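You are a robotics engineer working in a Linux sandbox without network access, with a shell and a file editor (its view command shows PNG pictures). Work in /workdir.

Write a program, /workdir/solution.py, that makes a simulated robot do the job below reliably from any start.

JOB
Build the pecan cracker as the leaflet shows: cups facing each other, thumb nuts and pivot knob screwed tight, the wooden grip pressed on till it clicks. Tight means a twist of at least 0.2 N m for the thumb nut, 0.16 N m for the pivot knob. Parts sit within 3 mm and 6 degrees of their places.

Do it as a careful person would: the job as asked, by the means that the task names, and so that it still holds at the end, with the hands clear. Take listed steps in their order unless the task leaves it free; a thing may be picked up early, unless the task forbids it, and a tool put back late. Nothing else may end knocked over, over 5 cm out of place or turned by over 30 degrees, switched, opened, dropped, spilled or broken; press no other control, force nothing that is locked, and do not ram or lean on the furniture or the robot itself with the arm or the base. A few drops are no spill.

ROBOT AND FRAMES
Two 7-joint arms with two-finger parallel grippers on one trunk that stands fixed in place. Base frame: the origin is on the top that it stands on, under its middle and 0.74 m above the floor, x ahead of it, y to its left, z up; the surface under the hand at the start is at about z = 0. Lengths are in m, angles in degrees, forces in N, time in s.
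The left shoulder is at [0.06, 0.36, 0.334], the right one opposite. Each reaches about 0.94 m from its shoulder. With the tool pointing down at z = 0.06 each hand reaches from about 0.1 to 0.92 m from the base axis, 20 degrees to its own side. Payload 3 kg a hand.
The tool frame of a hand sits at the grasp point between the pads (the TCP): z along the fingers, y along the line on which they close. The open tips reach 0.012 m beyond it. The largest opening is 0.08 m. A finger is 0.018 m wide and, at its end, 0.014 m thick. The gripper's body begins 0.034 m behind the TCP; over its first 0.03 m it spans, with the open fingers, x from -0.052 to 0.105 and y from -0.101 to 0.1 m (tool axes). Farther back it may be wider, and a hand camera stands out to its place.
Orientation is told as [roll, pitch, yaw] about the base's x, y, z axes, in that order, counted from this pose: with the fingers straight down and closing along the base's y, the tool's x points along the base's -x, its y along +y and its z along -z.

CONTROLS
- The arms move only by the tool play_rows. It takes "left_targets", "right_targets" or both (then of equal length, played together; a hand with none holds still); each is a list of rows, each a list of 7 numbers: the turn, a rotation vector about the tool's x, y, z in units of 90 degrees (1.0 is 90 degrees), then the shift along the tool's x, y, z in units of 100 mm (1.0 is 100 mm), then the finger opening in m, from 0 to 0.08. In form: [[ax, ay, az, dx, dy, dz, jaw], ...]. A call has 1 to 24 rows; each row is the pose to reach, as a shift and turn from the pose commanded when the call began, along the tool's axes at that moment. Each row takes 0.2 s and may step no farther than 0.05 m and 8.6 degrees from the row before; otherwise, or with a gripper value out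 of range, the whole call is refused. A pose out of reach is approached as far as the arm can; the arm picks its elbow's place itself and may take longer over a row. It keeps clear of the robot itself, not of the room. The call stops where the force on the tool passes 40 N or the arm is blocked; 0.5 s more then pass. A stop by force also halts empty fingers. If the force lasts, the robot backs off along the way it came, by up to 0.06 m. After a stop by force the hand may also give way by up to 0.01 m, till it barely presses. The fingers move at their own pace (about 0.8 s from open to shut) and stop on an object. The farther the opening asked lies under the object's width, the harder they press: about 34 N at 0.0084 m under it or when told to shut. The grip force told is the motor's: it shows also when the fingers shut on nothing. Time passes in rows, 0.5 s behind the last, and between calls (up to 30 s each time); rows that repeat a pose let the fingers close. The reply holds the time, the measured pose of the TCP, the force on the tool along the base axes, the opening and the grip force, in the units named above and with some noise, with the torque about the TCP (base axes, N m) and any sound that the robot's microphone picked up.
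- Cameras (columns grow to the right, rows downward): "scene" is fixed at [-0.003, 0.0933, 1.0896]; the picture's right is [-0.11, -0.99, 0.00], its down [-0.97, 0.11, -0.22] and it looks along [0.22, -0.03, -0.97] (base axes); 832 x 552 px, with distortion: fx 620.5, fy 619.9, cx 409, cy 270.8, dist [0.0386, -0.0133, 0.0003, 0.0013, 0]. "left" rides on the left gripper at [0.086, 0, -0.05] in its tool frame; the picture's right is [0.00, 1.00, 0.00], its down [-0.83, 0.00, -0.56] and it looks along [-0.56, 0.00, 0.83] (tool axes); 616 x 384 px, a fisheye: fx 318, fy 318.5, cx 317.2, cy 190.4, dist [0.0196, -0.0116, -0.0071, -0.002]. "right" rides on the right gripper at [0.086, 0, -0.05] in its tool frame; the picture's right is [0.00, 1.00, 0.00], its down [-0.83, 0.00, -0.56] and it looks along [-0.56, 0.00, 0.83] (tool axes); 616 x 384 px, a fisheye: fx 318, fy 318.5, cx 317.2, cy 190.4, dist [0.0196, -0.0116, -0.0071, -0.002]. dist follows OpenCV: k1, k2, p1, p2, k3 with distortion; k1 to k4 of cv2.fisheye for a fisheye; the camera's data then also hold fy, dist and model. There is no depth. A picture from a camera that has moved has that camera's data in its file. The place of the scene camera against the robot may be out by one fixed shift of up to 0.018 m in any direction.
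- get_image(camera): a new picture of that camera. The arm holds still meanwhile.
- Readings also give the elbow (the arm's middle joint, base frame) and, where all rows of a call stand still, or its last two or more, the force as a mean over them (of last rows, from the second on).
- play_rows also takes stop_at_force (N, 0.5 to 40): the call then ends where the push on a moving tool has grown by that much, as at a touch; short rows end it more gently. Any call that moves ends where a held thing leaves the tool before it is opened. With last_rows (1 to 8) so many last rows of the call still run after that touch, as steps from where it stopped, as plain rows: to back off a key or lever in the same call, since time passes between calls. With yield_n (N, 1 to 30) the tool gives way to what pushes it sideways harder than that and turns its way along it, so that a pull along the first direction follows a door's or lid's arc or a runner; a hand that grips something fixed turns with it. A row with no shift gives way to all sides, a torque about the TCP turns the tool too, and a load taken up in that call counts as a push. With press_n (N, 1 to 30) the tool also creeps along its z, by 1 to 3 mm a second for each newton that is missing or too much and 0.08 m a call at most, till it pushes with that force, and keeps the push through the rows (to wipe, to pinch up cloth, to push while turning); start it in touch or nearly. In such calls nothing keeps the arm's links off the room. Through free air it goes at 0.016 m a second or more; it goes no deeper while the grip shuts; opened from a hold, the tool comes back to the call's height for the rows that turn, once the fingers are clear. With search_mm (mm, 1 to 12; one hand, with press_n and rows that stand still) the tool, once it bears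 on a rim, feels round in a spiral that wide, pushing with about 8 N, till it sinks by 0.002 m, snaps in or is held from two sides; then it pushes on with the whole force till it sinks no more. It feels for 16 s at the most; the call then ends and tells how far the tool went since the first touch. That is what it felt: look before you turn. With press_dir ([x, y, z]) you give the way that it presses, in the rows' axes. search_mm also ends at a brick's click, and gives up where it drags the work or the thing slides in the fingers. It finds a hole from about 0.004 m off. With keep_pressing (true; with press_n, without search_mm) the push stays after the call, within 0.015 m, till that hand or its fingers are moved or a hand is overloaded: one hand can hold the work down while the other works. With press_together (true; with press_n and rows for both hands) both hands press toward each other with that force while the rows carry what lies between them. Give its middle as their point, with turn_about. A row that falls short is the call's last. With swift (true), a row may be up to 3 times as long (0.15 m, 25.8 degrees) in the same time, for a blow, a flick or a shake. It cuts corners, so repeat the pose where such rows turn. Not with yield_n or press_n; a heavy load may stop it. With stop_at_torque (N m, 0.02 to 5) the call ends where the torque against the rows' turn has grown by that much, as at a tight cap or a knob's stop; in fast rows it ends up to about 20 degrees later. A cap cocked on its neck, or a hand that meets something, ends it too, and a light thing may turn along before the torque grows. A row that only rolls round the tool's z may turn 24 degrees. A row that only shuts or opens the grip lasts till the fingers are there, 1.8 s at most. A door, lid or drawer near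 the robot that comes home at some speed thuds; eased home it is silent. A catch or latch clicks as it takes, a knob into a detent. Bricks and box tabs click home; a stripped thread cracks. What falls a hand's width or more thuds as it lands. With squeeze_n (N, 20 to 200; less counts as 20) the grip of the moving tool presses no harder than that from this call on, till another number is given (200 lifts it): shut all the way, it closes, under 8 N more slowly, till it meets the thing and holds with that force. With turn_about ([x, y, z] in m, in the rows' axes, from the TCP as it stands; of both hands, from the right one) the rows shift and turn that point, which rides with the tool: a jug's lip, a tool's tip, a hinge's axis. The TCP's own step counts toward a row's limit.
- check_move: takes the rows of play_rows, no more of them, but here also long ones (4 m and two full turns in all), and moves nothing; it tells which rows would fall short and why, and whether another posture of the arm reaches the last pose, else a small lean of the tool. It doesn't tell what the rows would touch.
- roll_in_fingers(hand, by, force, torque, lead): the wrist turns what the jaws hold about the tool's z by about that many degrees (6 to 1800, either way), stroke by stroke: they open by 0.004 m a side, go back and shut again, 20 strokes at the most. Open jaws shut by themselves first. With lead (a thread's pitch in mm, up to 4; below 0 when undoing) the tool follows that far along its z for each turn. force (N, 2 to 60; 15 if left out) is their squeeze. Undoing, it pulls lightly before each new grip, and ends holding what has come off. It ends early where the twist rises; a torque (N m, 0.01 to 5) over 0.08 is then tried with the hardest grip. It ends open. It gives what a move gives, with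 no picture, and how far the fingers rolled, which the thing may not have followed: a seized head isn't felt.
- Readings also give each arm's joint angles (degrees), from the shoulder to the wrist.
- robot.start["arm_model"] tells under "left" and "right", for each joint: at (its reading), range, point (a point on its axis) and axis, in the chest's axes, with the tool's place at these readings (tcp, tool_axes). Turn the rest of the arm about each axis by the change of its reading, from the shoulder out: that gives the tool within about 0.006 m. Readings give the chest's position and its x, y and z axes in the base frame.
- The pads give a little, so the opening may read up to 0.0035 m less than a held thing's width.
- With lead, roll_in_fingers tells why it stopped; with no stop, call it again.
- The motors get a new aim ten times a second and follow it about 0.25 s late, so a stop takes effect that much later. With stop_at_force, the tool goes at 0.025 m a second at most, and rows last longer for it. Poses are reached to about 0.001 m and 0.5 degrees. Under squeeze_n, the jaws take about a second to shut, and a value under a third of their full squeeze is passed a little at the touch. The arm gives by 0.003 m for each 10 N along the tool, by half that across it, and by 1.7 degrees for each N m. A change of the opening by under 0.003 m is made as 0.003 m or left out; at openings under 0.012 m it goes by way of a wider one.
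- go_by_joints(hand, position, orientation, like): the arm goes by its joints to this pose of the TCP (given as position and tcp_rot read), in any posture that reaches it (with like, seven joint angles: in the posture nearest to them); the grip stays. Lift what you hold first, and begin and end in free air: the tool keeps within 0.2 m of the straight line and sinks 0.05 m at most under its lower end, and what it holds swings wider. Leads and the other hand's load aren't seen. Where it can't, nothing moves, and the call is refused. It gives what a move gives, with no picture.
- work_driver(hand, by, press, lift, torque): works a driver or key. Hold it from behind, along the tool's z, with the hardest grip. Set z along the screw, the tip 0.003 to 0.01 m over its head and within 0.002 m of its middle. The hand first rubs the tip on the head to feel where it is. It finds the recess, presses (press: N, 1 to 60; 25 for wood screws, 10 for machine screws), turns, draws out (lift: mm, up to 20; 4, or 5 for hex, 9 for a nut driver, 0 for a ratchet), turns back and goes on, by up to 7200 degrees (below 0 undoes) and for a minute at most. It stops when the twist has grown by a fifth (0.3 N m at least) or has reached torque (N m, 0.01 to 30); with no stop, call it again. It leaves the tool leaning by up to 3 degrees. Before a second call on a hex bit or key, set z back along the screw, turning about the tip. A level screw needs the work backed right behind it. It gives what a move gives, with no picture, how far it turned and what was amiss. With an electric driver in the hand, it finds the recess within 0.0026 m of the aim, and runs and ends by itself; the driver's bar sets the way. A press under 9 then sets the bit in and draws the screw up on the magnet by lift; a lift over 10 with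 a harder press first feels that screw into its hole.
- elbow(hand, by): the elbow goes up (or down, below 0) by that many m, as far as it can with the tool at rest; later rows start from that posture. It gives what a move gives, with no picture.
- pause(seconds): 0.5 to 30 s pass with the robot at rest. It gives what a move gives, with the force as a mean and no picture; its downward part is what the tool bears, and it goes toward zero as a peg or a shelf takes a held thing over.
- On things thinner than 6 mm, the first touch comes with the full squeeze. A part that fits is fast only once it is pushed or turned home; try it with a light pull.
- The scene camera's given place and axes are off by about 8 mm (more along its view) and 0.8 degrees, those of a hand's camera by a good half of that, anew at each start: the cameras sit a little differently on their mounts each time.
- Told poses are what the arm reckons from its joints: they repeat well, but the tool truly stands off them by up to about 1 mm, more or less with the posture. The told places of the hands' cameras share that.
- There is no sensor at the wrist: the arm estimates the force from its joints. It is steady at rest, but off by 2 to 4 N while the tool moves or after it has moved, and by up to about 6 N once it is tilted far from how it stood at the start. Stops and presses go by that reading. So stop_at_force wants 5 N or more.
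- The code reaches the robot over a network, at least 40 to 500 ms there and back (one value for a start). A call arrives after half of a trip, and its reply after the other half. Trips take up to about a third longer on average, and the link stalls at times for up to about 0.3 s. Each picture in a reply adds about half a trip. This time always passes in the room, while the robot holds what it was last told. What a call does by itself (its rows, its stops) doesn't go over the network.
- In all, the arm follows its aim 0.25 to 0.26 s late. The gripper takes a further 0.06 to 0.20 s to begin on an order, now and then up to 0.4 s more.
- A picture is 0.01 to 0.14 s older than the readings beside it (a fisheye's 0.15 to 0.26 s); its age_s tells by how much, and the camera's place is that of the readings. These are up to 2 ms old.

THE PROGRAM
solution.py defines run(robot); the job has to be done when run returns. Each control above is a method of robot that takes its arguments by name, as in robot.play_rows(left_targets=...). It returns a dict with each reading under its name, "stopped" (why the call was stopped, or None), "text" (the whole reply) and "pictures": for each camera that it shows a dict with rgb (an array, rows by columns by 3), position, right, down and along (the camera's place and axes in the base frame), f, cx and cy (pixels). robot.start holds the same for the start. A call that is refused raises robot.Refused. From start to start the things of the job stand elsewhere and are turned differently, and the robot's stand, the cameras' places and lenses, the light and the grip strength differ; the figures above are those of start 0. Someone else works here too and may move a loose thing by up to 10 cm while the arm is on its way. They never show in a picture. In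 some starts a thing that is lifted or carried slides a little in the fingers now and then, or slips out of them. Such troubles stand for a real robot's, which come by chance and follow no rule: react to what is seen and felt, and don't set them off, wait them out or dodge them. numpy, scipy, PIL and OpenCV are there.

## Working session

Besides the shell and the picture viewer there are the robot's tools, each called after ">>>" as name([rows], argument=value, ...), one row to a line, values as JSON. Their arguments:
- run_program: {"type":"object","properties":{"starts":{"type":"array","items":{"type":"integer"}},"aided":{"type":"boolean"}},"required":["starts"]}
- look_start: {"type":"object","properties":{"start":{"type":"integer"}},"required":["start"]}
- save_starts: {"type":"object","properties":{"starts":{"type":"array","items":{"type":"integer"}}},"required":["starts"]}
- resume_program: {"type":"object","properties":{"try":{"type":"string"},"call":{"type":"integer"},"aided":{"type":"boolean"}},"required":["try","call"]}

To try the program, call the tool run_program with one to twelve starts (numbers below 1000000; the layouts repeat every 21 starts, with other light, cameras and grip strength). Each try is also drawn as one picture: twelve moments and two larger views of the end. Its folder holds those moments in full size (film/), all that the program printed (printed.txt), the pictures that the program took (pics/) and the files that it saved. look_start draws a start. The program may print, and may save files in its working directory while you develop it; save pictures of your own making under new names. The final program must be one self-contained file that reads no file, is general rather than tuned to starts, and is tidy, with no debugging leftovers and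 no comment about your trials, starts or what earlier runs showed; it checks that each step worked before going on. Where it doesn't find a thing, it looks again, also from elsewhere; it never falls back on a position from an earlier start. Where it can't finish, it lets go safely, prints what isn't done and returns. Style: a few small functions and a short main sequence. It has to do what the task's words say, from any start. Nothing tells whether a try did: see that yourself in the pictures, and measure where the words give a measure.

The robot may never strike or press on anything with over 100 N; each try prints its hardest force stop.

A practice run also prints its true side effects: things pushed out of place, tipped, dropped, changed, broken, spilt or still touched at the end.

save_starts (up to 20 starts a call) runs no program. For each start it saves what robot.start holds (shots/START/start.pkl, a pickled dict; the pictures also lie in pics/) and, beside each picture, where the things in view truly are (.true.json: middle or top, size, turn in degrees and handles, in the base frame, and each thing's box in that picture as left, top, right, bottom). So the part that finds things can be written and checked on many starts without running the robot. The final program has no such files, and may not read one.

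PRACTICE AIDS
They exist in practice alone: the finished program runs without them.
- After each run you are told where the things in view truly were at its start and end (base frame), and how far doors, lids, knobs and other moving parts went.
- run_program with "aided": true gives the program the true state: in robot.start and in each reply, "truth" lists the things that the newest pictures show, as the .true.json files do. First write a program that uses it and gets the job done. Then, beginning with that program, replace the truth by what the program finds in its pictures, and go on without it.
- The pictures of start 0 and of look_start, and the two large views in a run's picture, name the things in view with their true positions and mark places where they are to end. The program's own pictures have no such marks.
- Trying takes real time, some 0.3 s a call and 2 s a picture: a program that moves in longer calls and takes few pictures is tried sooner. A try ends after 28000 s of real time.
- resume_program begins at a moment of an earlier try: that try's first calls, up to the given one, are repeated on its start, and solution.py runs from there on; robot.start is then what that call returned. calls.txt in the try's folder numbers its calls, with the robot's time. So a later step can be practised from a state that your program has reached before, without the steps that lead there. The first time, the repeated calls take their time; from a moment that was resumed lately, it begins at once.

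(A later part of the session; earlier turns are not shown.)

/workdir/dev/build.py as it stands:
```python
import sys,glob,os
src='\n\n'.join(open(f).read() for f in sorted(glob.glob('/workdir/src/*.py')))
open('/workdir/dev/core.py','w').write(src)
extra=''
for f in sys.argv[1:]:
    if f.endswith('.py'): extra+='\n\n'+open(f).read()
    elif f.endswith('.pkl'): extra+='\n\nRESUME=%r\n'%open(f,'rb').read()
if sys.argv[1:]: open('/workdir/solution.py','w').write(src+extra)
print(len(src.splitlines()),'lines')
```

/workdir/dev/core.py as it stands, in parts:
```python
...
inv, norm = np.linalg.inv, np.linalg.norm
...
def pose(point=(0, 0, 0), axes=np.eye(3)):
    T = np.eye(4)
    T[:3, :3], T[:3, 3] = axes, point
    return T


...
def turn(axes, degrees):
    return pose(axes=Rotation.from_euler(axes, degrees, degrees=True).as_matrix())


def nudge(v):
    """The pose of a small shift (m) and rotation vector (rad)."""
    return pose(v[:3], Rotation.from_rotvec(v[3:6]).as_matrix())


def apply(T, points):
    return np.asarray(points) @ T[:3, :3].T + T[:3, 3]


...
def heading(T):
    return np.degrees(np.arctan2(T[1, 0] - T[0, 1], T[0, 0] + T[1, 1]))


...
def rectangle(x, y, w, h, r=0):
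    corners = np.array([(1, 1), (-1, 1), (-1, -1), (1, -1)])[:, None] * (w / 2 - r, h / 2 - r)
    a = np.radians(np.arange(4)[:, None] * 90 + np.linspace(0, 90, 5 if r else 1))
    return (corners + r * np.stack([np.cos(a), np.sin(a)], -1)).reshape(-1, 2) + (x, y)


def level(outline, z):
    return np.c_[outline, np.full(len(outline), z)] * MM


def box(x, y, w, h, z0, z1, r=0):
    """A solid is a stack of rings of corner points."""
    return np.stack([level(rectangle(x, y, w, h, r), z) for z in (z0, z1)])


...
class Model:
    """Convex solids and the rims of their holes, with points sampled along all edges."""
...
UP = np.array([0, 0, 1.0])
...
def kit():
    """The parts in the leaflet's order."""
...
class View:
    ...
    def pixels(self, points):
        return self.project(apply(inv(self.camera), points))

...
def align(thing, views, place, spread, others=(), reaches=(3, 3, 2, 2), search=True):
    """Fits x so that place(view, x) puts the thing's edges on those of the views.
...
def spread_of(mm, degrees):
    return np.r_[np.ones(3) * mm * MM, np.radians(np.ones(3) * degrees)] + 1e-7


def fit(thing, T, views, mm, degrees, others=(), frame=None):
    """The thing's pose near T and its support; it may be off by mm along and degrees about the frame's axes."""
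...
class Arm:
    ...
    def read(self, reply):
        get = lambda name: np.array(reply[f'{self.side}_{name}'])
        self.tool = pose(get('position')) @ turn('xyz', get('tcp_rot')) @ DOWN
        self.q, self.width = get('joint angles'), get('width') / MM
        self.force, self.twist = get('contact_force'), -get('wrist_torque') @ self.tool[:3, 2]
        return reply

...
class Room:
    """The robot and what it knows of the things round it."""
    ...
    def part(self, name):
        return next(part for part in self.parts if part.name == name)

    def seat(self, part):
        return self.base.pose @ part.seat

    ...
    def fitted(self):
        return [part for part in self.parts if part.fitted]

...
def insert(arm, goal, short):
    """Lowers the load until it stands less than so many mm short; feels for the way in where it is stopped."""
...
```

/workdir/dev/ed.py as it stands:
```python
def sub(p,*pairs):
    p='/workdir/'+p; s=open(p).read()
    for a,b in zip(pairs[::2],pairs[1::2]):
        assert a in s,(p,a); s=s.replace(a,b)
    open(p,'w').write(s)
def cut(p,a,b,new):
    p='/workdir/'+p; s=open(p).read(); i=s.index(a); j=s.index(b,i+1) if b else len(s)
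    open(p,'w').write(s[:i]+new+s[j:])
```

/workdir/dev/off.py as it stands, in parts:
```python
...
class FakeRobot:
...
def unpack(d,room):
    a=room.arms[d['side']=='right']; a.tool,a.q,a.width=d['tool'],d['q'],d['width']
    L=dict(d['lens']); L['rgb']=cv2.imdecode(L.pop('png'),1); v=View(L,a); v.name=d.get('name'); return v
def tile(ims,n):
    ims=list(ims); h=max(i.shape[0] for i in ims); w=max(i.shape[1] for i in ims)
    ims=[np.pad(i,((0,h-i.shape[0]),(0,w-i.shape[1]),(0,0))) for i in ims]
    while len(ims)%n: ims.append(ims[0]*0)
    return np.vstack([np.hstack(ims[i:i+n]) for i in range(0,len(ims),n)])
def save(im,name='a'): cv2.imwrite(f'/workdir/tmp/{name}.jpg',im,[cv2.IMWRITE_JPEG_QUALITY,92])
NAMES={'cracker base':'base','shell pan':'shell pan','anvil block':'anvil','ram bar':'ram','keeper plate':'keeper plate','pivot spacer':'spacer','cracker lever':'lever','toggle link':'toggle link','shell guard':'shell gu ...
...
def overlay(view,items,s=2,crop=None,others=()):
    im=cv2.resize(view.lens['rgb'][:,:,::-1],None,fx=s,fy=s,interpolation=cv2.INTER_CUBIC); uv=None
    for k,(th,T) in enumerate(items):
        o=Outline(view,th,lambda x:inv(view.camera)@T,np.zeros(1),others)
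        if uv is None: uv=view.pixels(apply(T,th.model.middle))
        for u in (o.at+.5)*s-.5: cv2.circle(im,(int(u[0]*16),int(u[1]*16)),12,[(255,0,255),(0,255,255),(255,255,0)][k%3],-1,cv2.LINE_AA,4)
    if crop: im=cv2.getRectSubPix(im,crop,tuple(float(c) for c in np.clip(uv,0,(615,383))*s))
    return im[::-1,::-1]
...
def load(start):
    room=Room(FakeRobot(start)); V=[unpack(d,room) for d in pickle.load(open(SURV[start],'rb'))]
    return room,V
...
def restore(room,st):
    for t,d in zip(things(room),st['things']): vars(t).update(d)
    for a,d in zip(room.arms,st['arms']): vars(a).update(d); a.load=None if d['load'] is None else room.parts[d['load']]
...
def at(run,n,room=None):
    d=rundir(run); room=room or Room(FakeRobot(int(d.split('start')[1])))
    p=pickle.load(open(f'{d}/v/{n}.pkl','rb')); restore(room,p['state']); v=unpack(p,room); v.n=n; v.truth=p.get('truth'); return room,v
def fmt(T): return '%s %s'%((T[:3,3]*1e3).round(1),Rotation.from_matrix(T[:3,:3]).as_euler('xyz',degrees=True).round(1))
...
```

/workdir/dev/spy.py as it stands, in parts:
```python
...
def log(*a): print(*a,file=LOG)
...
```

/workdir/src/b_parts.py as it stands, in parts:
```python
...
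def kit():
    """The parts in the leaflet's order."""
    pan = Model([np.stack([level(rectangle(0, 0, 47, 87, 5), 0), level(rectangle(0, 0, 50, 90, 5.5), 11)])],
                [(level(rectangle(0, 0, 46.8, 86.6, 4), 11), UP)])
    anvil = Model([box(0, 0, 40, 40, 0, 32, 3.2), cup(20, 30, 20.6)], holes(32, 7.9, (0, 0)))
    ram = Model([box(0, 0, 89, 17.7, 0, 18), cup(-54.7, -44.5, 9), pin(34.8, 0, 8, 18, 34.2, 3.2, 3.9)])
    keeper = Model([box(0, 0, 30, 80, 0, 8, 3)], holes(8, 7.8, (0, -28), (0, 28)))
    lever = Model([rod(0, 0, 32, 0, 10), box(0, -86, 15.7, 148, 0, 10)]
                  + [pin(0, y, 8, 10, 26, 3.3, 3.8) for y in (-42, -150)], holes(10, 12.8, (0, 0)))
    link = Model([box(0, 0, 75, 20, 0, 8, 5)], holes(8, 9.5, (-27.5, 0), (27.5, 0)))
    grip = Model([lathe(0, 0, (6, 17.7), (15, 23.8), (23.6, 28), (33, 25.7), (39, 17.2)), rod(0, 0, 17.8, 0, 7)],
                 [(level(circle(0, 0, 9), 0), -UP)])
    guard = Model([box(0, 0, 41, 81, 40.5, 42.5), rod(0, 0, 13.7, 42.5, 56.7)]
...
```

```bash
cd /workdir && export OPENBLAS_NUM_THREADS=1; cat > dev/crop.py <<'E'
import sys; sys.path.insert(0,'/workdir/dev')
from off import *
# crop.py [-sSCALE] run:n:partindex ... -> enlarged crops, plain and overlaid
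ims=[]; s=4
for a in sys.argv[1:]:
    if a.startswith('-s'): s=float(a[2:]); continue
    run,n,k=a.split(':'); room,v=at(run,n); th=room.base if k=='b' else room.parts[int(k)]
    T=v.load[0][1] if v.load and v.load[0][0] is th else th.pose
    g=lambda im:(255*(im/255.)**.6).astype(np.uint8)
    v.lens['rgb']=g(v.lens['rgb'])
    o=overlay(v,[(th,T)],s,(520,420),room.fitted() if k=='b' else ()); 
    im=cv2.resize(v.lens['rgb'][:,:,::-1],None,fx=s,fy=s,interpolation=cv2.INTER_CUBIC); uv=v.pixels(apply(T,th.model.middle))
    p=cv2.getRectSubPix(im,(520,420),tuple(float(c) for c in np.clip(uv,0,(615,383))*s))[::-1,::-1]
    ims+=[p,o]
save(tile(ims,2 if len(ims)<5 else 4))
E
python3 dev/crop.py -s1.7 023_start5:92:0 023_start2:105:0 -s3 023_start2:122:0 023_start2:125:0
```

```text
(no output)
```

View /workdir/tmp/a.jpg

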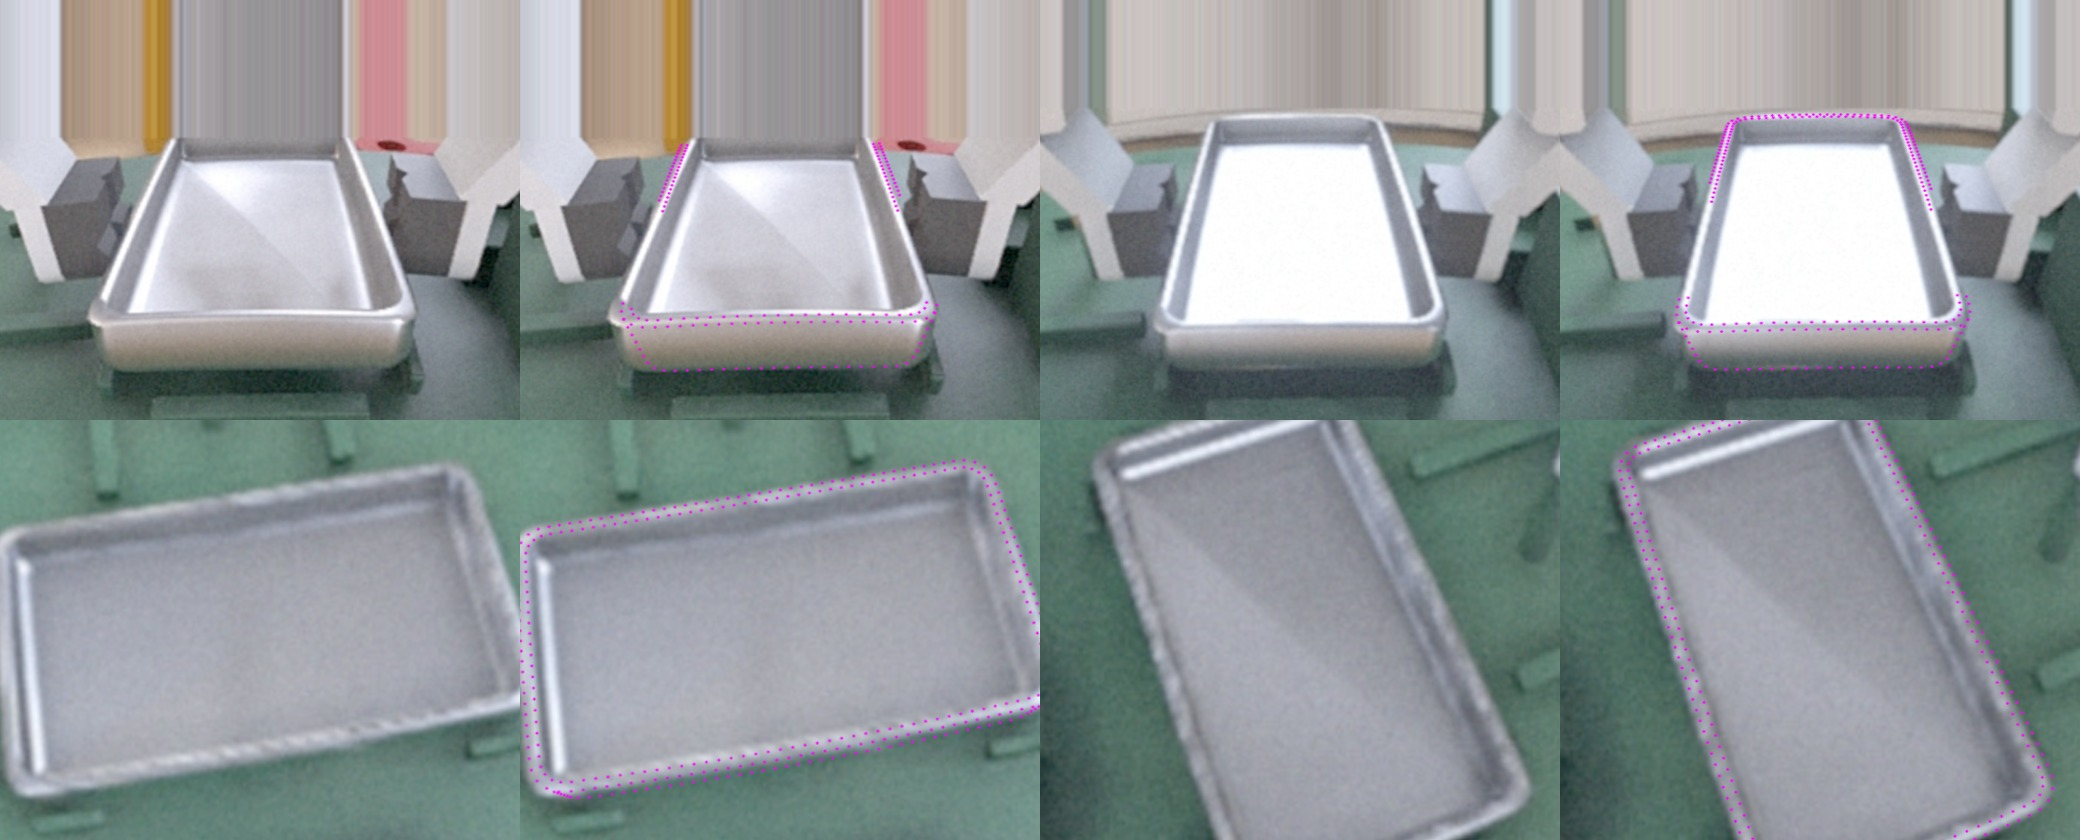

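```bash
cd /workdir/dev && export OPENBLAS_NUM_THREADS=1; cat > t12.py <<'E'
from off import *
import re
# groups of views of the pan at rest, with known height
G=[]
for d in sorted(glob.glob('/workdir/runs/02[0-3]*')):
    L=open(d+'/log.txt').read(); run=os.path.basename(d)
    for m in re.finditer(r'fit shell pan \[(\d+), (\d+)\] (\(1.5, 1.5, 0.5\)|3) ',L):
        if sum(g[0]==run for g in G)>2: break
        room,v=at(run,m[2]); room2=Room(FakeRobot(0)); v1=at(run,m[1],room2)[1]; T=room.parts[0].pose.copy()
        z=0 if m[3]!='3' else room.seat(room.parts[0])[2,3]
        G.append((run,[v1,v],pose((*T[:2,3],z))@turn('z',heading(T)),[room.base]))
print(len(G))
def make(p):
    w,l,h,b,wi,zi,inset,r=p
    bead=np.stack([level(rectangle(0,0,w-2*b*(1-np.cos(a)),l-2*b*(1-np.cos(a)),r),h-b+b*np.sin(a)) for a in np.radians((-60,-20,20,60,90))])
    return Model([bead,box(0,0,w-2*inset,l-2*inset,0,h-1.9*b,r-1)],[(level(rectangle(0,0,w-2*wi,l-2*wi,r-2),h-zi),UP)])
pan=kit()[0]; Ts=[g[2] for g in G]
def score(p,upd=False):
    if p is not None: pan.model=make(p)
    S=[]
    for k,(run,V,_,oth) in enumerate(G):
        F=pose(apply(Ts[k],pan.model.middle))
        x,s=align(pan,V,lambda view,x:inv(view.camera)@F@nudge(x)@inv(F)@Ts[k],spread_of((1,1,.3),(0,0,1)),oth,(2,2),False); S.append(s)
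        if upd: Ts[k]=F@nudge(x*(1,1,0,0,0,1))@inv(F)@Ts[k]
    return np.mean(S)
score(None,True); print('old',score(None,True))
p=np.array([50,90,11.4,1.2,2.4,.8,.5,5.]); best=score(p,True); print(best)
for step in (.5,.25):
  for it in range(2):
    for i in range(len(p)):
        for sg in (1,-1):
            ok=False
            while True:
                q=p.copy(); q[i]+=sg*step
                if q[3]<.4: break
                s=score(q)
                if s<=best+5e-4: break
                p,best,ok=q,s,True
            if ok: break
    best=score(p,True); print(p,best,flush=True)
for k,(run,V,_,oth) in enumerate(G):
    T,s=fit(pan,Ts[k],V,3,4,oth); print(run[4:],'%.2f'%s,fmt(inv(Ts[k])@T),end=' ; ')
E
timeout 570 python3 t12.py | sed 's/  */ /g'; grep -h -A8 '"shell pan"' ../shots/0/pics/*scene.true.json | tr -d ' \n' | cut -c1-200
```

```text
21
old 0.752209969423898
0.8075710716304693
[49.5 89.5 11.4 1.2 2.4 0.8 4. 4. ] 0.8516743072886069
[49.5 89.5 11.4 1.2 2.4 0.8 4.5 4. ] 0.8524270822854354
[49.5 89.25 11.65 1.2 2.4 0.8 4.5 4. ] 0.8542738827349778
[49.5 89.25 11.65 1.2 2.4 0.8 4.5 4. ] 0.8547396394654635
start0 0.87 [-0.2 0.3 -0.7] [ 1. -0.1 -0.4] ; start1 0.88 [-0.1 0.5 0.1] [1.3 0.1 0.1] ; start1 0.92 [0.3 0. 0. ] [-1.4 -1.4 0.1] ; start2 0.74 [-0.1 -0.6 0.3] [-1. -0.2 0.2] ; start2 0.93 [-0.1 -0. 0.6] [0. 0.5 0.1] ; start3 0.76 [ 0.1 -0.3 0.2] [-0.4 -0. 0.1] ; start3 0.93 [ 0. -0.1 -0.7] [-0.4 0.2 -0.1] ; start1 0.89 [0. 0. 0.1] [ 0. -0. 0.] ; start1 0.93 [-0. 1.4 -0.3] [0. 0.6 0.2] ; start10 0.87 [ 0. 0.2 -0.6] [ 0.5 -1.1 -0. ] ; start10 0.93 [ 0. -0.1 -1.6] [-0.1 0.9 -0. ] ; start2 0.75 [ 0.2 -0.3 -0.2] [-0.7 -0.7 -0.2] ; start2 0.94 [-0.1 0.3 -0.2] [ 1.1 -0.4 -0.4] ; start2 0.92 [ 0.1 -0.2 0.1] [-0.8 -0.1 0.2] ; start3 0.77 [-0. -0.3 0. ] [-0.4 0.2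 0. ] ; start3 0.94 [-0.1 0. -0.2] [-0. 0.6 0. ] ; start5 0.86 [-0. -0.2 -0.4] [-0.6 0.2 0.1] ; start5 0.87 [-0. 0. -0.3] [ 0.2 0.9 -0. ] ; start5 0.96 [-0.1 -1.2 -0.9] [ 0.7 -0.1 -0.2] ; start8 0.80 [0. 0.6 0.2] [ 0.8 -0.1 0.1] ; start8 0.94 [-1.8 -0.1 -1.4] [0.1 1.7 0.2] ; {"time_s":0.0,"things":[{"name":"crackerbase","centre":[0.355,0.05,0.038],"size":[0.3,0.16,0.076],"yaw":-90.0,"tilt":0,"foot_top_z":[0.0,0.076],"box":[324,154,499,259]},{"name":"shellpan","centre":[0.
```

```bash
cd /workdir && export OPENBLAS_NUM_THREADS=1; python3 - <<'E'
import sys; sys.path.insert(0,'/workdir/dev')
from ed import *
cut('src/b_parts.py','    pan = Model(','    anvil = Model(','''    bead = np.stack([level(rectangle(0, 0, 47.3 + 2.4 * np.cos(a), 87.1 + 2.4 * np.cos(a), 4.5), 10.4 + 1.2 * np.sin(a))
                     for a in np.radians((-60, -20, 20, 60, 90))])
    pan = Model([bead, box(0, 0, 48.4, 88.2, 0, 9.4, 4)], [(level(rectangle(0, 0, 44.8, 84.6, 2.2), 10.8), UP)])
''')
E
python3 dev/build.py; cd dev; cat > t13.py <<'E'
from off import *
import re
# in-hand fits against truth
rows=[]
for d in sorted(glob.glob('/workdir/runs/'+sys.argv[1])):
    run=os.path.basename(d); ref=None; room=Room(FakeRobot(0))
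    for n in sorted(int(os.path.basename(f)[:-4]) for f in glob.glob(d+'/v/[0-9]*.pkl')):
        p=pickle.load(open(f'{d}/v/{n}.pkl','rb')); restore(room,p['state']); a=room.arms[p['side']=='right']
        if not a.load: ref=None; continue
        ts=[t for t in p['truth'] or [] if NAMES[t['name']]==a.load.name]
        if not ts: continue
        est=apply(a.tool@a.held,a.load.model.middle); t=min(ts,key=lambda t:norm(t['centre']-est)); c=apply(inv(a.tool),t['centre'])*1e3
        if ref is None: ref=(c,a.held.copy(),t['tilt']); first=True
        else: first=False
        a.held=ref[1]; v=unpack(p,room); part=a.load; E=a.tool@a.held
        r=[fit(part,E,[v],mm,dg,frame=a.tool) for mm,dg in (((.15,.15,.15),(.2,.2,.2)),((3,.4,3),(.3,.3,.7)),((3,.4,3),(.5,6,.7)))]
        mv=[inv(a.tool)@T@inv(E)@a.tool for T,s in r]; mid=apply(a.held,part.model.middle)
        sl=[(apply(m,mid)-mid)*1e3 for m in mv]
        rows.append(dict(run=run,n=n,name=part.name,first=first,true=c-ref[0],tilt=t['tilt']-ref[2],s=[x[1] for x in r],sl=sl,rot=Rotation.from_matrix(mv[2][:3,:3]).as_rotvec(degrees=True)[1]))
pickle.dump(rows,open('/workdir/tmp/hand%s.pkl'%sys.argv[2],'wb'))
E
python3 t13.py '02[0-2]*' a & python3 t13.py '023*' b; wait; cat > t14.py <<'E'
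from off import *
R=sum((pickle.load(open(f,'rb')) for f in sorted(glob.glob('/workdir/tmp/hand?.pkl'))),[]); print(len(R))
for r in R:
    s=r['s']
    if norm(r['true'])>2.2 or abs(r['tilt'])>1.5 or max(s[1:])-s[0]>.05: print(r['run'][1:3]+r['run'][9:],r['n'],r['name'][-6:],'F' if r['first'] else '','true',r['true'].round(1),r['tilt'],'s',np.round(s,2),r['sl'][1][[0,2]].round(1),r['sl'][2][[0,2]].round(1),'%.1f'%r['rot'])
E
python3 t14.py | sed 's/  */ /g'
```

```text
1606 lines
254
200 61 ram F true [0. 0. 0.] 0 s [0.71 0.79 0.78] [ 0.4 -1.3] [ 0.3 -0.6] 0.9
200 65 ram true [ 0.3 -0.7 -0.5] 0 s [0.78 0.86 0.86] [ 0.4 -1.4] [ 0.2 -0.5] 1.0
200 82 ram F true [0. 0. 0.] 0 s [0.64 0.72 0.73] [-0.6 -0.1] [-0.4 1.8] 2.3
200 87 ram true [-0.2 -1.9 0. ] 0 s [0.59 0.74 0.77] [-1.3 -0.1] [-1.5 2.7] 3.3
200 91 ram true [-0.8 -2. -0.2] 1 s [0.33 0.76 0.8 ] [-1.5 -0.1] [-1.2 3. ] 4.0
200 113 spacer F true [0. 0. 0.] 0 s [0.73 0.73 0.81] [ 0.1 -0.3] [-0.6 0.3] -1.5
200 121 spacer true [ 0.1 -0.3 -0.1] 0 s [0.71 0.82 0.84] [-1. 0.3] [-0.2 -0.1] 0.6
200 169 lever true [-0.2 -0.1 0.1] 0 s [0.67 0.73 0.73] [ 0.1 -1. ] [ 0.1 -1.4] -0.7
210 87 ram true [0.1 1.1 0.4] 0 s [0.64 0.77 0.77] [ 1.1 -0.1] [1. 0.2] 0.3
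210 114 ram true [ 0.5 -1.2 -0.2] 3 s [0.65 0.75 0.77] [ 0.7 -0.8] [0.2 1.6] 3.0
210 137 spacer F true [0. 0. 0.] 0 s [0.73 0.78 0.81] [-0.9 0.3] [-0.6 0.4] -1.4
210 142 spacer true [ 0.4 -0.3 -0.5] 0 s [0.46 0.78 0.8 ] [-1. -0.2] [-0.3 -0.6] 0.5
210 148 spacer true [-0.1 -0.1 -0.7] 1 s [0.67 0.82 0.83] [-1. -0.] [-0.2 -0.4] 0.6
210 245 t knob true [-0.4 -1. 0.4] 0 s [0.75 0.8 0.8 ] [0.6 0.1] [0. 0.4] -0.4
210 252 t knob true [ 0.2 -0.8 -6. ] 0 s [0.02 0.81 0.81] [ 0.2 -6.9] [-0.5 -6.6] -0.5
210 264 t knob true [ 0.9 -0.7 -6.6] 0 s [0.06 0.78 0.78] [ 1. -7.2] [ 0.8 -7.1] -0.3
210 276 t knob true [-0.1 -0.6 -6.6] 0 s [0.09 0.67 0.67] [ 0.8 -6.7] [ 0.3 -6.4] -0.8
210 283 t knob true [-0.9 -0.2 -5.5] 0 s [0.08 0.78 0.77] [ 0.4 -6.4] [-1.6 -5.6] -1.1
210 290 t knob true [-0.8 -0.8 -5.3] 0 s [0.11 0.75 0.75] [-0.3 -6.1] [-0.2 -6.2] 0.2
210 307 t knob true [-0.8 -0.5 -4.7] 0 s [0.09 0.79 0.79] [-0.4 -5.4] [-0.7 -5.2] -0.3
210 324 t knob true [ 0.1 -0.2 -4.6] 0 s [0.05 0.81 0.8 ] [ 0.5 -4.7] [-0.4 -4.2] -0.5
210 341 t knob true [-0.6 0.1 -4.1] 0 s [0.06 0.78 0.78] [ 0.4 -4.7] [-0.4 -4.3] -0.5
210 348 t knob true [ 0. -0.2 -4. ] 0 s [0.03 0.77 0.74] [ 0.7 -4. ] [-0.6 -3.4] -0.7
210 355 t knob true [-0.2 -0.2 -3.1] 0 s [0. 0.79 0.78] [ 0.7 -3.8] [ 0.3 -3.6] -0.3
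210 362 t knob true [-1.4 -0. -2.1] 0 s [-0. 0.79 0.79] [-0.2 -3. ] [-1. -2.6] -0.5
210 370 t knob true [-0.9 -0.1 -2.8] 0 s [0. 0.79 0.79] [-0.1 -3.2] [-0.5 -3. ] -0.3
210 377 t knob true [-0.5 -0.1 -3.4] 0 s [0.01 0.81 0.81] [ 0.3 -3.5] [-0.2 -3.3] -0.3
210 384 t knob true [-0.9 -0.1 -2.2] 0 s [-0.01 0.77 0.78] [ 0. -3.] [-0.5 -2.8] -0.3
210 391 t knob true [-0.4 0.1 -1.8] 0 s [-0.02 0.8 0.8 ] [-0.1 -2.3] [-0.2 -2.2] -0.1
210 398 t knob true [ 0.1 -0.1 -1.8] 0 s [-0.02 0.82 0.82] [ 1.1 -2.2] [ 0.3 -1.8] -0.6
210 405 t knob true [-1.1 -0. -1. ] 0 s [-0.02 0.81 0.81] [-0.6 -1.8] [-0.6 -1.8] 0.0
210 412 t knob true [-0.1 -0.1 -0.6] 0 s [0.16 0.84 0.84] [ 1. -1.5] [ 0.3 -1.2] -0.5
210 419 t knob true [-0.7 -0.2 -1.3] 0 s [-0.03 0.83 0.83] [ 0.4 -2.1] [-0.3 -1.8] -0.5
210 426 t knob true [-1.2 -0.1 0. ] 0 s [0.78 0.85 0.85] [-0.2 -0.4] [-0.7 -0.2] -0.3
210 433 t knob true [-0.4 0.1 0.2] 0 s [0.42 0.86 0.86] [ 0.1 -0.8] [-0.2 -0.6] -0.2
210 440 t knob true [-0.4 -0.1 0.2] 0 s [0.69 0.83 0.83] [ 0. -0.6] [-0.2 -0.5] -0.2
210 447 t knob true [-1.3 -0.1 0.9] 0 s [0.54 0.61 0.61] [-1.1 0.2] [-1.1 0.2] -0.1
210 461 t knob true [-0.3 -0. -0.2] 0 s [0.54 0.58 0.6 ] [ 0.6 -1. ] [ 0. -0.7] -0.6
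210 468 t knob true [0.3 0. 1. ] 0 s [0.19 0.62 0.63] [0.6 0.5] [0.3 0.7] -0.3
210 488 e link true [-1.6 0.3 0.9] 0 s [0.48 0.86 0.86] [0.4 0.5] [0.4 0.5] 0.0
210 493 e link true [-1.4 0.3 1.4] 0 s [0.46 0.83 0.83] [0.5 0.8] [0.5 0.8] -0.0
210 558 grip F true [0. 0. 0.] 0 s [0.42 0.59 0.61] [ 3. -0.6] [ 3.2 -0.5] 1.3
210 564 grip true [ 0.2 -0.2 0.3] -89 s [0.29 0.62 0.7 ] [1.9 0.4] [2.3 0.4] 2.1
210 567 grip true [ 0.2 -0.4 0.7] -88 s [0.45 0.66 0.7 ] [ 3.1 -1. ] [1.7 0.7] 2.7
210 574 grip true [ 0.1 -0.2 0.7] -88 s [0.25 0.68 0.69] [ 3.4 -0.8] [2.2 0.5] 1.7
210 577 grip true [ 0.5 -0.3 0.7] -89 s [0.27 0.65 0.69] [ 3.4 -0.8] [2.8 0. ] 1.9
210 580 grip true [ 0.6 -0. 0.5] -90 s [0.28 0.59 0.68] [1.7 0.7] [ 3.6 -0.4] 2.6
210 583 grip true [ 1.7 -0.2 -0.1] -90 s [0.07 0.56 0.65] [3.5 0.7] [3.9 1.1] 4.5
210 601 ll pan F true [0. 0. 0.] 0 s [0.59 0.63 0.69] [-0.4 -0.5] [1.7 2.8] 6.4
221 86 ll pan F true [0. 0. 0.] 0 s [0.72 0.8 0.79] [ 0.5 -0.6] [ 0.7 -0.1] 1.1
221 91 ll pan true [-0.2 -0.2 0.3] 0 s [0.74 0.8 0.8 ] [0.5 0.1] [-2.7 1.7] -0.0
221 145 anvil F true [0. 0. 0.] 0 s [0.64 0.73 0.73] [-0.5 0.2] [-0.4 0.2] 0.3
221 150 anvil true [-1.2 -0.8 4.4] 0 s [0.24 0.7 0.72] [0.9 4.1] [0.6 4.2] -0.6
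221 156 anvil true [-1.6 -0.3 4.4] 0 s [0.15 0.71 0.73] [1.2 3.7] [0.7 3.9] -0.5
222 88 ll pan true [-0.2 -0.4 -0.2] 0 s [0.55 0.66 0.67] [-0.3 -0.7] [-0. -0.9] 0.6
222 91 ll pan true [-0.3 -0.3 0.7] 0 s [0.48 0.64 0.65] [-0.1 -0.6] [ 0.7 -1. ] 0.9
222 118 anvil F true [0. 0. 0.] 0 s [0.73 0.79 0.8 ] [ 0.6 -0.3] [ 0.8 -0.4] 0.5
222 122 anvil true [ 0.4 2.3 -0.2] 0 s [0.76 0.79 0.79] [-0.6 0.4] [-0.6 0.4] -0.2
222 125 anvil true [-0.1 2.3 0.4] 0 s [0.75 0.78 0.78] [-0.5 0.3] [-0.6 0.4] -0.2
222 150 ram F true [0. 0. 0.] 0 s [0.51 0.76 0.76] [-0. 0.1] [-0. 0.1] -0.2
222 234 mb nut F true [0. 0. 0.] 0 s [0.62 0.69 0.71] [-1. 0.5] [-0.1 -0.1] 0.8
222 395 mb nut F true [0. 0. 0.] 0 s [0.39 0.47 0.52] [ 0.2 -0.5] [ 0.5 -0.7] 1.2
222 399 mb nut true [-2.2 -0.5 -0.2] 0 s [0.69 0.69 0.69] [-0.5 0.2] [-0.2 -0. ] 0.3
222 402 mb nut true [-2. -1. -0.5] 0 s [0.72 0.72 0.72] [-0.4 0. ] [-0.3 -0.1] 0.1
222 486 spacer F true [0. 0. 0.] 0 s [0.67 0.74 0.77] [-1.6 0.7] [-1.1 0.7] -1.4
222 490 spacer true [ 1.4 -0.5 -0.6] 0 s [0.69 0.82 0.84] [-0.7 -0. ] [ 0.1 -0.4] 0.8
222 493 spacer true [ 0.8 -0.7 -0.4] 0 s [0.68 0.79 0.78] [-0.7 0. ] [ 0.3 -0.5] 0.7
222 515 lever F true [0. 0. 0.] 0 s [0.68 0.74 0.73] [ 0. -0.5] [-0.7 0.6] 1.0
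223 86 ll pan true [-0.1 -0.4 0.1] 0 s [0.6 0.67 0.67] [-0.6 -0.2] [-0.5 -0.2] 0.3
223 152 ram F true [0. 0. 0.] 0 s [0.69 0.74 0.75] [ 0.1 -0.3] [ 0.1 -0.1] -0.2
223 227 plate true [ 5.2 -0.1 8.7] 19 s [0.08 0.3 0.57] [-1.2 -2.8] [4.4 5.8] 14.7
223 250 plate true [-0.1 -0.7 -0.4] 0 s [0.63 0.85 0.86] [-1.5 0.1] [-1.5 0.1] 0.2
223 253 plate true [ 0.1 0.2 -0.2] 0 s [0.41 0.78 0.78] [-1.9 0.2] [-2.1 0.3] -0.1
223 295 mb nut F true [0. 0. 0.] 0 s [0.69 0.71 0.76] [-0.5 0.2] [ 0.4 -0.3] 0.9
223 467 mb nut F true [0. 0. 0.] 0 s [0.52 0.51 0.63] [ 0.1 -0.2] [-0.6 -0. ] -2.6
223 472 mb nut true [ 0.2 0.4 -0.7] 0 s [0.4 0.6 0.6] [-0.1 -0.6] [ 0.3 -0.9] 0.3
223 572 spacer F true [0. 0. 0.] 0 s [0.73 0.78 0.83] [ 0.8 -0.7] [-1. 0.4] -1.2
223 576 spacer true [-0.5 0.2 0.1] 0 s [0.73 0.84 0.84] [-1.9 0.6] [-1.2 0.2] 0.7
223 582 spacer true [0. 0.4 0. ] 1 s [0.64 0.79 0.8 ] [-1.8 0.4] [-1.1 0. ] 0.6
231 83 ll pan F true [0. 0. 0.] 0 s [0.72 0.83 0.83] [ 0.5 -0.9] [ 0.5 -0.9] -0.1
231 88 ll pan true [-0.7 -2.8 3. ] 4 s [0.54 0.7 0.83] [1.2 2. ] [0.6 0.8] -3.3
231 91 ll pan true [ 0.2 -2.7 2.6] 1 s [0.51 0.72 0.83] [1.1 2.3] [0.8 1.5] -2.4
231 124 anvil true [ 0. 0.9 -0.1] 0 s [0.75 0.81 0.82] [-0.7 0. ] [-0.5 -0.1] 0.3
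231 148 anvil true [ 0.6 -1.3 -0.3] 0 s [0.59 0.7 0.69] [-1.4 0.2] [-1.5 0.2] -0.7
231 151 anvil true [ 1.1 -1.1 0.1] 0 s [0.65 0.71 0.71] [-1.2 0.2] [-1.3 0.3] -0.6
231 225 ram true [-0.7 -0.2 -0.5] 1 s [0.68 0.8 0.8 ] [-0.4 -0.6] [-0.3 -0.7] 0.5
231 253 plate F true [0. 0. 0.] 0 s [0.38 0.69 0.69] [-0.5 0.2] [-0.5 0.2] -0.1
231 257 plate true [-0.6 0.2 -0.2] 0 s [0.48 0.61 0.61] [-1.5 0.7] [-1.3 0.6] -0.2
231 280 plate true [ 0.8 1.7 -0.4] 1 s [0.6 0.85 0.87] [-1.3 -0. ] [-1.6 0.3] -0.1
231 283 plate true [0.7 1.2 0.1] 0 s [0.54 0.71 0.71] [-1.2 -0.2] [-1.2 -0.2] 0.1
2310 86 ll pan F true [0. 0. 0.] 0 s [0.77 0.82 0.83] [-1.5 0.6] [-1.4 0.6] 0.6
2310 91 ll pan true [-1.8 -0.8 0.8] 0 s [0.7 0.82 0.81] [ 1. -0.8] [ 0.5 -0.2] 1.2
2310 97 ll pan true [-1.7 -0.2 0.9] 0 s [0.72 0.86 0.86] [ 1.2 -1. ] [ 1.2 -1. ] -0.3
2310 121 anvil F true [0. 0. 0.] 0 s [0.53 0.6 0.6 ] [ 0.3 -0.9] [ 0.2 -0.5] 0.9
2310 125 anvil true [ 0.6 -0.4 -0.2] 0 s [0.35 0.76 0.76] [ 0. -1.] [-0. -0.8] 0.5
2310 142 anvil F true [0. 0. 0.] 0 s [0.49 0.66 0.67] [ 0.4 -0.2] [ 0.4 -0.6] -1.3
2310 147 anvil true [-0.1 0.7 -0.1] 0 s [0.72 0.77 0.78] [-0.2 -0.3] [-0.2 -0.3] 0.4
2310 151 anvil true [-0.4 0.8 0.9] 0 s [0.66 0.75 0.75] [-0.7 -0. ] [-0.7 0.1] 0.5
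2310 174 ram F true [0. 0. 0.] 0 s [0.62 0.72 0.74] [ 0.2 -0.1] [0.5 1.5] 2.2
2310 179 ram true [-0.4 0.2 -0.3] 0 s [0.45 0.72 0.72] [ 0.2 -0.1] [0.2 1.6] 2.1
2310 182 ram true [ 0.1 -0. -0.5] 0 s [0.36 0.74 0.75] [ 0.8 -0.4] [0.9 2.5] 3.7
232 102 ll pan true [ 0.8 -1. 0.4] 0 s [0.61 0.69 0.69] [-3.4 0.8] [-3.4 0.8] -0.0
232 105 ll pan true [ 1.1 -0.2 1. ] 0 s [0.62 0.68 0.66] [-3.5 1. ] [-3.7 1.1] -0.2
233 81 ll pan F true [0. 0. 0.] 0 s [0.51 0.62 0.62] [-0.9 -0.5] [-0.7 -0.6] 0.3
233 118 anvil true [-0.4 -0.2 -0. ] 0 s [0.7 0.76 0.76] [-0. -0.] [ 0. -0.] 0.2
233 146 ram F true [0. 0. 0.] 0 s [0.71 0.76 0.75] [ 0. -0.3] [ 0. -0.3] 0.3
233 180 plate F true [0. 0. 0.] 0 s [0.7 0.83 0.82] [-1.2 0.6] [-1.5 0.8] -0.2
233 184 plate true [ 5.4 0.4 10.6] 23 s [-0.07 0.23 0.29] [-3.5 -3.1] [-5.8 -9. ] -9.1
235 83 ll pan F true [0. 0. 0.] 0 s [0.44 0.48 0.61] [-1.3 -0.6] [1.6 3.9] 8.1
235 88 ll pan true [ 0.1 -0.3 0. ] 0 s [0.39 0.57 0.66] [-4.2 -0.1] [-3. 1.6] 4.5
235 92 ll pan true [ 0.1 -0.1 2.5] 3 s [0.25 0.49 0.6 ] [-6.5 2.3] [-2.4 1.5] 4.8
235 106 ll pan true [0.3 0.6 2.6] 2 s [0.18 0.3 0.42] [-0.4 4.6] [1.5 2.6] 10.3
235 129 ll pan F true [0. 0. 0.] 0 s [0.62 0.75 0.76] [-0.8 2.1] [-0.1 1.2] 1.0
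235 134 ll pan true [0.1 0.1 0.6] 0 s [0.72 0.84 0.83] [-3.7 1.3] [-3. 0.5] 0.4
235 137 ll pan true [ 0.2 -0.4 0.3] 0 s [0.73 0.84 0.83] [-3.3 0.3] [-2.5 -0.6] 0.6
235 184 anvil F true [0. 0. 0.] 0 s [0.69 0.79 0.8 ] [-0.3 -0.2] [-0.2 -0.2] 0.3
235 188 anvil true [ 0. -0.3 -0.6] 0 s [0.69 0.84 0.84] [-0.2 0.1] [ 0.2 -0. ] 0.3
235 194 anvil true [-0.3 -0.3 0.1] 0 s [0.65 0.77 0.78] [ 0.4 -0.5] [ 0.5 -0.5] 0.4
235 226 ram true [-0.3 -0.4 -0.2] 0 s [0.68 0.79 0.79] [0.5 0.2] [0.5 0.2] 1.1
235 232 ram true [-0.6 -0.9 -0.3] 1 s [0.49 0.8 0.78] [0.9 0.2] [0.9 0.3] 1.1
235 280 plate true [-0.4 -0. -0.1] 0 s [0.65 0.79 0.79] [ 1.2 -0.3] [ 1.2 -0.3] -0.0
235 283 plate true [-0.2 -0.1 -0.6] 0 s [0.42 0.73 0.73] [1.2 0.1] [1.2 0.1] -0.1
235 335 mb nut true [-0.3 0.9 0.2] 0 s [0.07 0.73 0.73] [0.7 0.8] [1. 0.6] 0.3
235 338 mb nut true [-0.6 0.8 -0.4] 0 s [0.2 0.71 0.71] [0.3 0.8] [0.8 0.5] 0.4
238 89 ll pan true [-0.5 -0.1 0.9] 0 s [0.6 0.67 0.65] [-1.4 1.2] [-2. 1.] 0.9
238 93 ll pan true [ 0.1 -0.3 0.9] 0 s [0.6 0.68 0.67] [-0.1 -0.7] [ 1.3 -1.1] 1.5
238 120 anvil F true [0. 0. 0.] 0 s [0.7 0.73 0.76] [-0.3 0.1] [-0.5 0.1] -0.6
238 124 anvil true [ 0.2 -0.4 -0.1] 0 s [0.7 0.78 0.79] [-0.4 -0.2] [-0.2 -0.2] -0.5
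238 187 ram F true [0. 0. 0.] 0 s [0.45 0.74 0.76] [ 0.3 -1.4] [ 0.3 -1.1] 0.4
238 192 ram true [ 1.1 -0.1 2.7] 0 s [0.06 0.58 0.65] [0.7 1.2] [0.7 2.1] 0.9
238 213 ram true [ 0.1 0.4 -0. ] 0 s [0.73 0.83 0.84] [ 0.5 -0.5] [ 0.5 -0.3] 0.6
238 219 ram true [0.1 0.6 0.5] 0 s [0.78 0.83 0.84] [ 0.5 -0.2] [ 0.3 -0.2] 0.5
238 254 ram F true [0. 0. 0.] 0 s [0.43 0.75 0.8 ] [-1.2 -0.4] [-1.8 1. ] 1.4
238 280 plate true [-0.4 -0.4 -0.5] 0 s [0.49 0.75 0.76] [-0.4 -0.2] [-0.5 -0.1] -0.2
238 315 mb nut true [-1.3 1.6 0.2] 0 s [0.58 0.74 0.72] [-0.1 0.8] [0.4 0.5] 0.5
238 321 mb nut true [-1.5 1.3 -0.1] 1 s [0.36 0.73 0.73] [0.6 0.6] [0.8 0.5] 0.3
238 404 mb nut true [ 0.6 -0.9 -0.4] 0 s [0.55 0.63 0.66] [-0.8 0.1] [ 0.2 -0.6] 1.2
238 407 mb nut true [ 0.5 0. -0.6] 1 s [0.49 0.6 0.62] [-1.2 0.2] [-0.3 -0.4] 0.8
238 477 mb nut F true [0. 0. 0.] 0 s [0.51 0.6 0.63] [-1.1 0.8] [-0.4 0.3] 1.0
238 482 mb nut true [0.5 1.1 0. ] 0 s [0.63 0.68 0.68] [-0.5 0.1] [ 0. -0.2] 0.5
238 516 mb nut F true [0. 0. 0.] 0 s [0.6 0.7 0.7] [-0.5 -0.4] [-0.5 -0.3] -0.2
238 597 spacer true [-0.2 -0.7 -0.5] 0 s [0.66 0.72 0.75] [-1. 0.2] [-0.9 0.1] 0.6
238 626 lever F true [0. 0. 0.] 0 s [0.66 0.72 0.73] [-0.5 -0.7] [-0.9 0.4] 1.0
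238 683 t knob F true [0. 0. 0.] 0 s [0.7 0.76 0.76] [-0.2 0.1] [-0.2 0.1] -0.1
238 687 t knob true [-0.4 -0.4 -0.4] 0 s [0.56 0.64 0.65] [-0.2 -0.1] [-0.2 -0.1] -0.1
```

```bash
cd /workdir && for s in 8 5; do grep -h "^# .* install\|^# .* true_up\|fit base" runs/023_start$s/log.txt | awk '/^#/{printf "\n%s %s:",$2,$NF; next} {for(i=1;i<=NF;i++) if($i=="->") printf " %s",$(i+1)}'; done; grep -h "fit base" runs/023_start8/log.txt | tail -6 | cut -c1-120
```

```text
 0.65 0.45
70 pan: 0.61 0.61 0.68
105 anvil: 0.65 0.66 0.59
158 ram:
173 ram: 0.69 0.69 0.67 0.68
239 ram: 0.68
263 plate: 0.68 0.67 0.58
296 nut: 0.62 0.62 0.63
388 nut: 0.60 0.59 0.64
464 nut: 0.70 0.72 0.63
504 nut: 0.63
574 spacer: 0.64 0.62 0.68
609 lever: 0.67 0.68 0.63
671 knob: 0.61 0.60 0.60
808 ram: 0.60
814 lever: 0.00 0.00 0.00 0.00
814 lever: 0.00 0.00 0.00 0.00
814 lever: 0.00 0.00 0.00 0.00
814 lever: 0.00 0.00 0.00 0.00
814 lever: 0.00 0.00 0.00 0.00
814 lever: 0.00 0.00 0.00 0.00
814 lever: 0.00 0.00 0.61 0.44
70 pan: 0.66 0.64
115 pan: 0.64 0.63 0.66
150 anvil: 0.55 0.53 0.56
204 ram: 0.62 0.62 0.62
244 plate: 0.72 0.70 0.60
293 nut: 0.68 0.68 0.00 0.00   fit base [] (1.5, 1.5, 0.7) -> 0.00 moved [0. 0. 0.] [-0.  0. -0.]
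   fit base [] (8, 8, 0.7) -> 0.00 moved [0. 0. 0.] [-0.  0. -0.]
   fit base [] (1.5, 1.5, 0.7) -> 0.00 moved [0. 0. 0.] [-0.  0. -0.]
   fit base [] (8, 8, 0.7) -> 0.00 moved [0. 0. 0.] [-0.  0. -0.]
   fit base [] (1.5, 1.5, 0.7) -> 0.00 moved [0. 0. 0.] [-0.  0. -0.]
   fit base [] (8, 8, 0.7) -> 0.00 moved [0. 0. 0.] [-0.  0. -0.]
```

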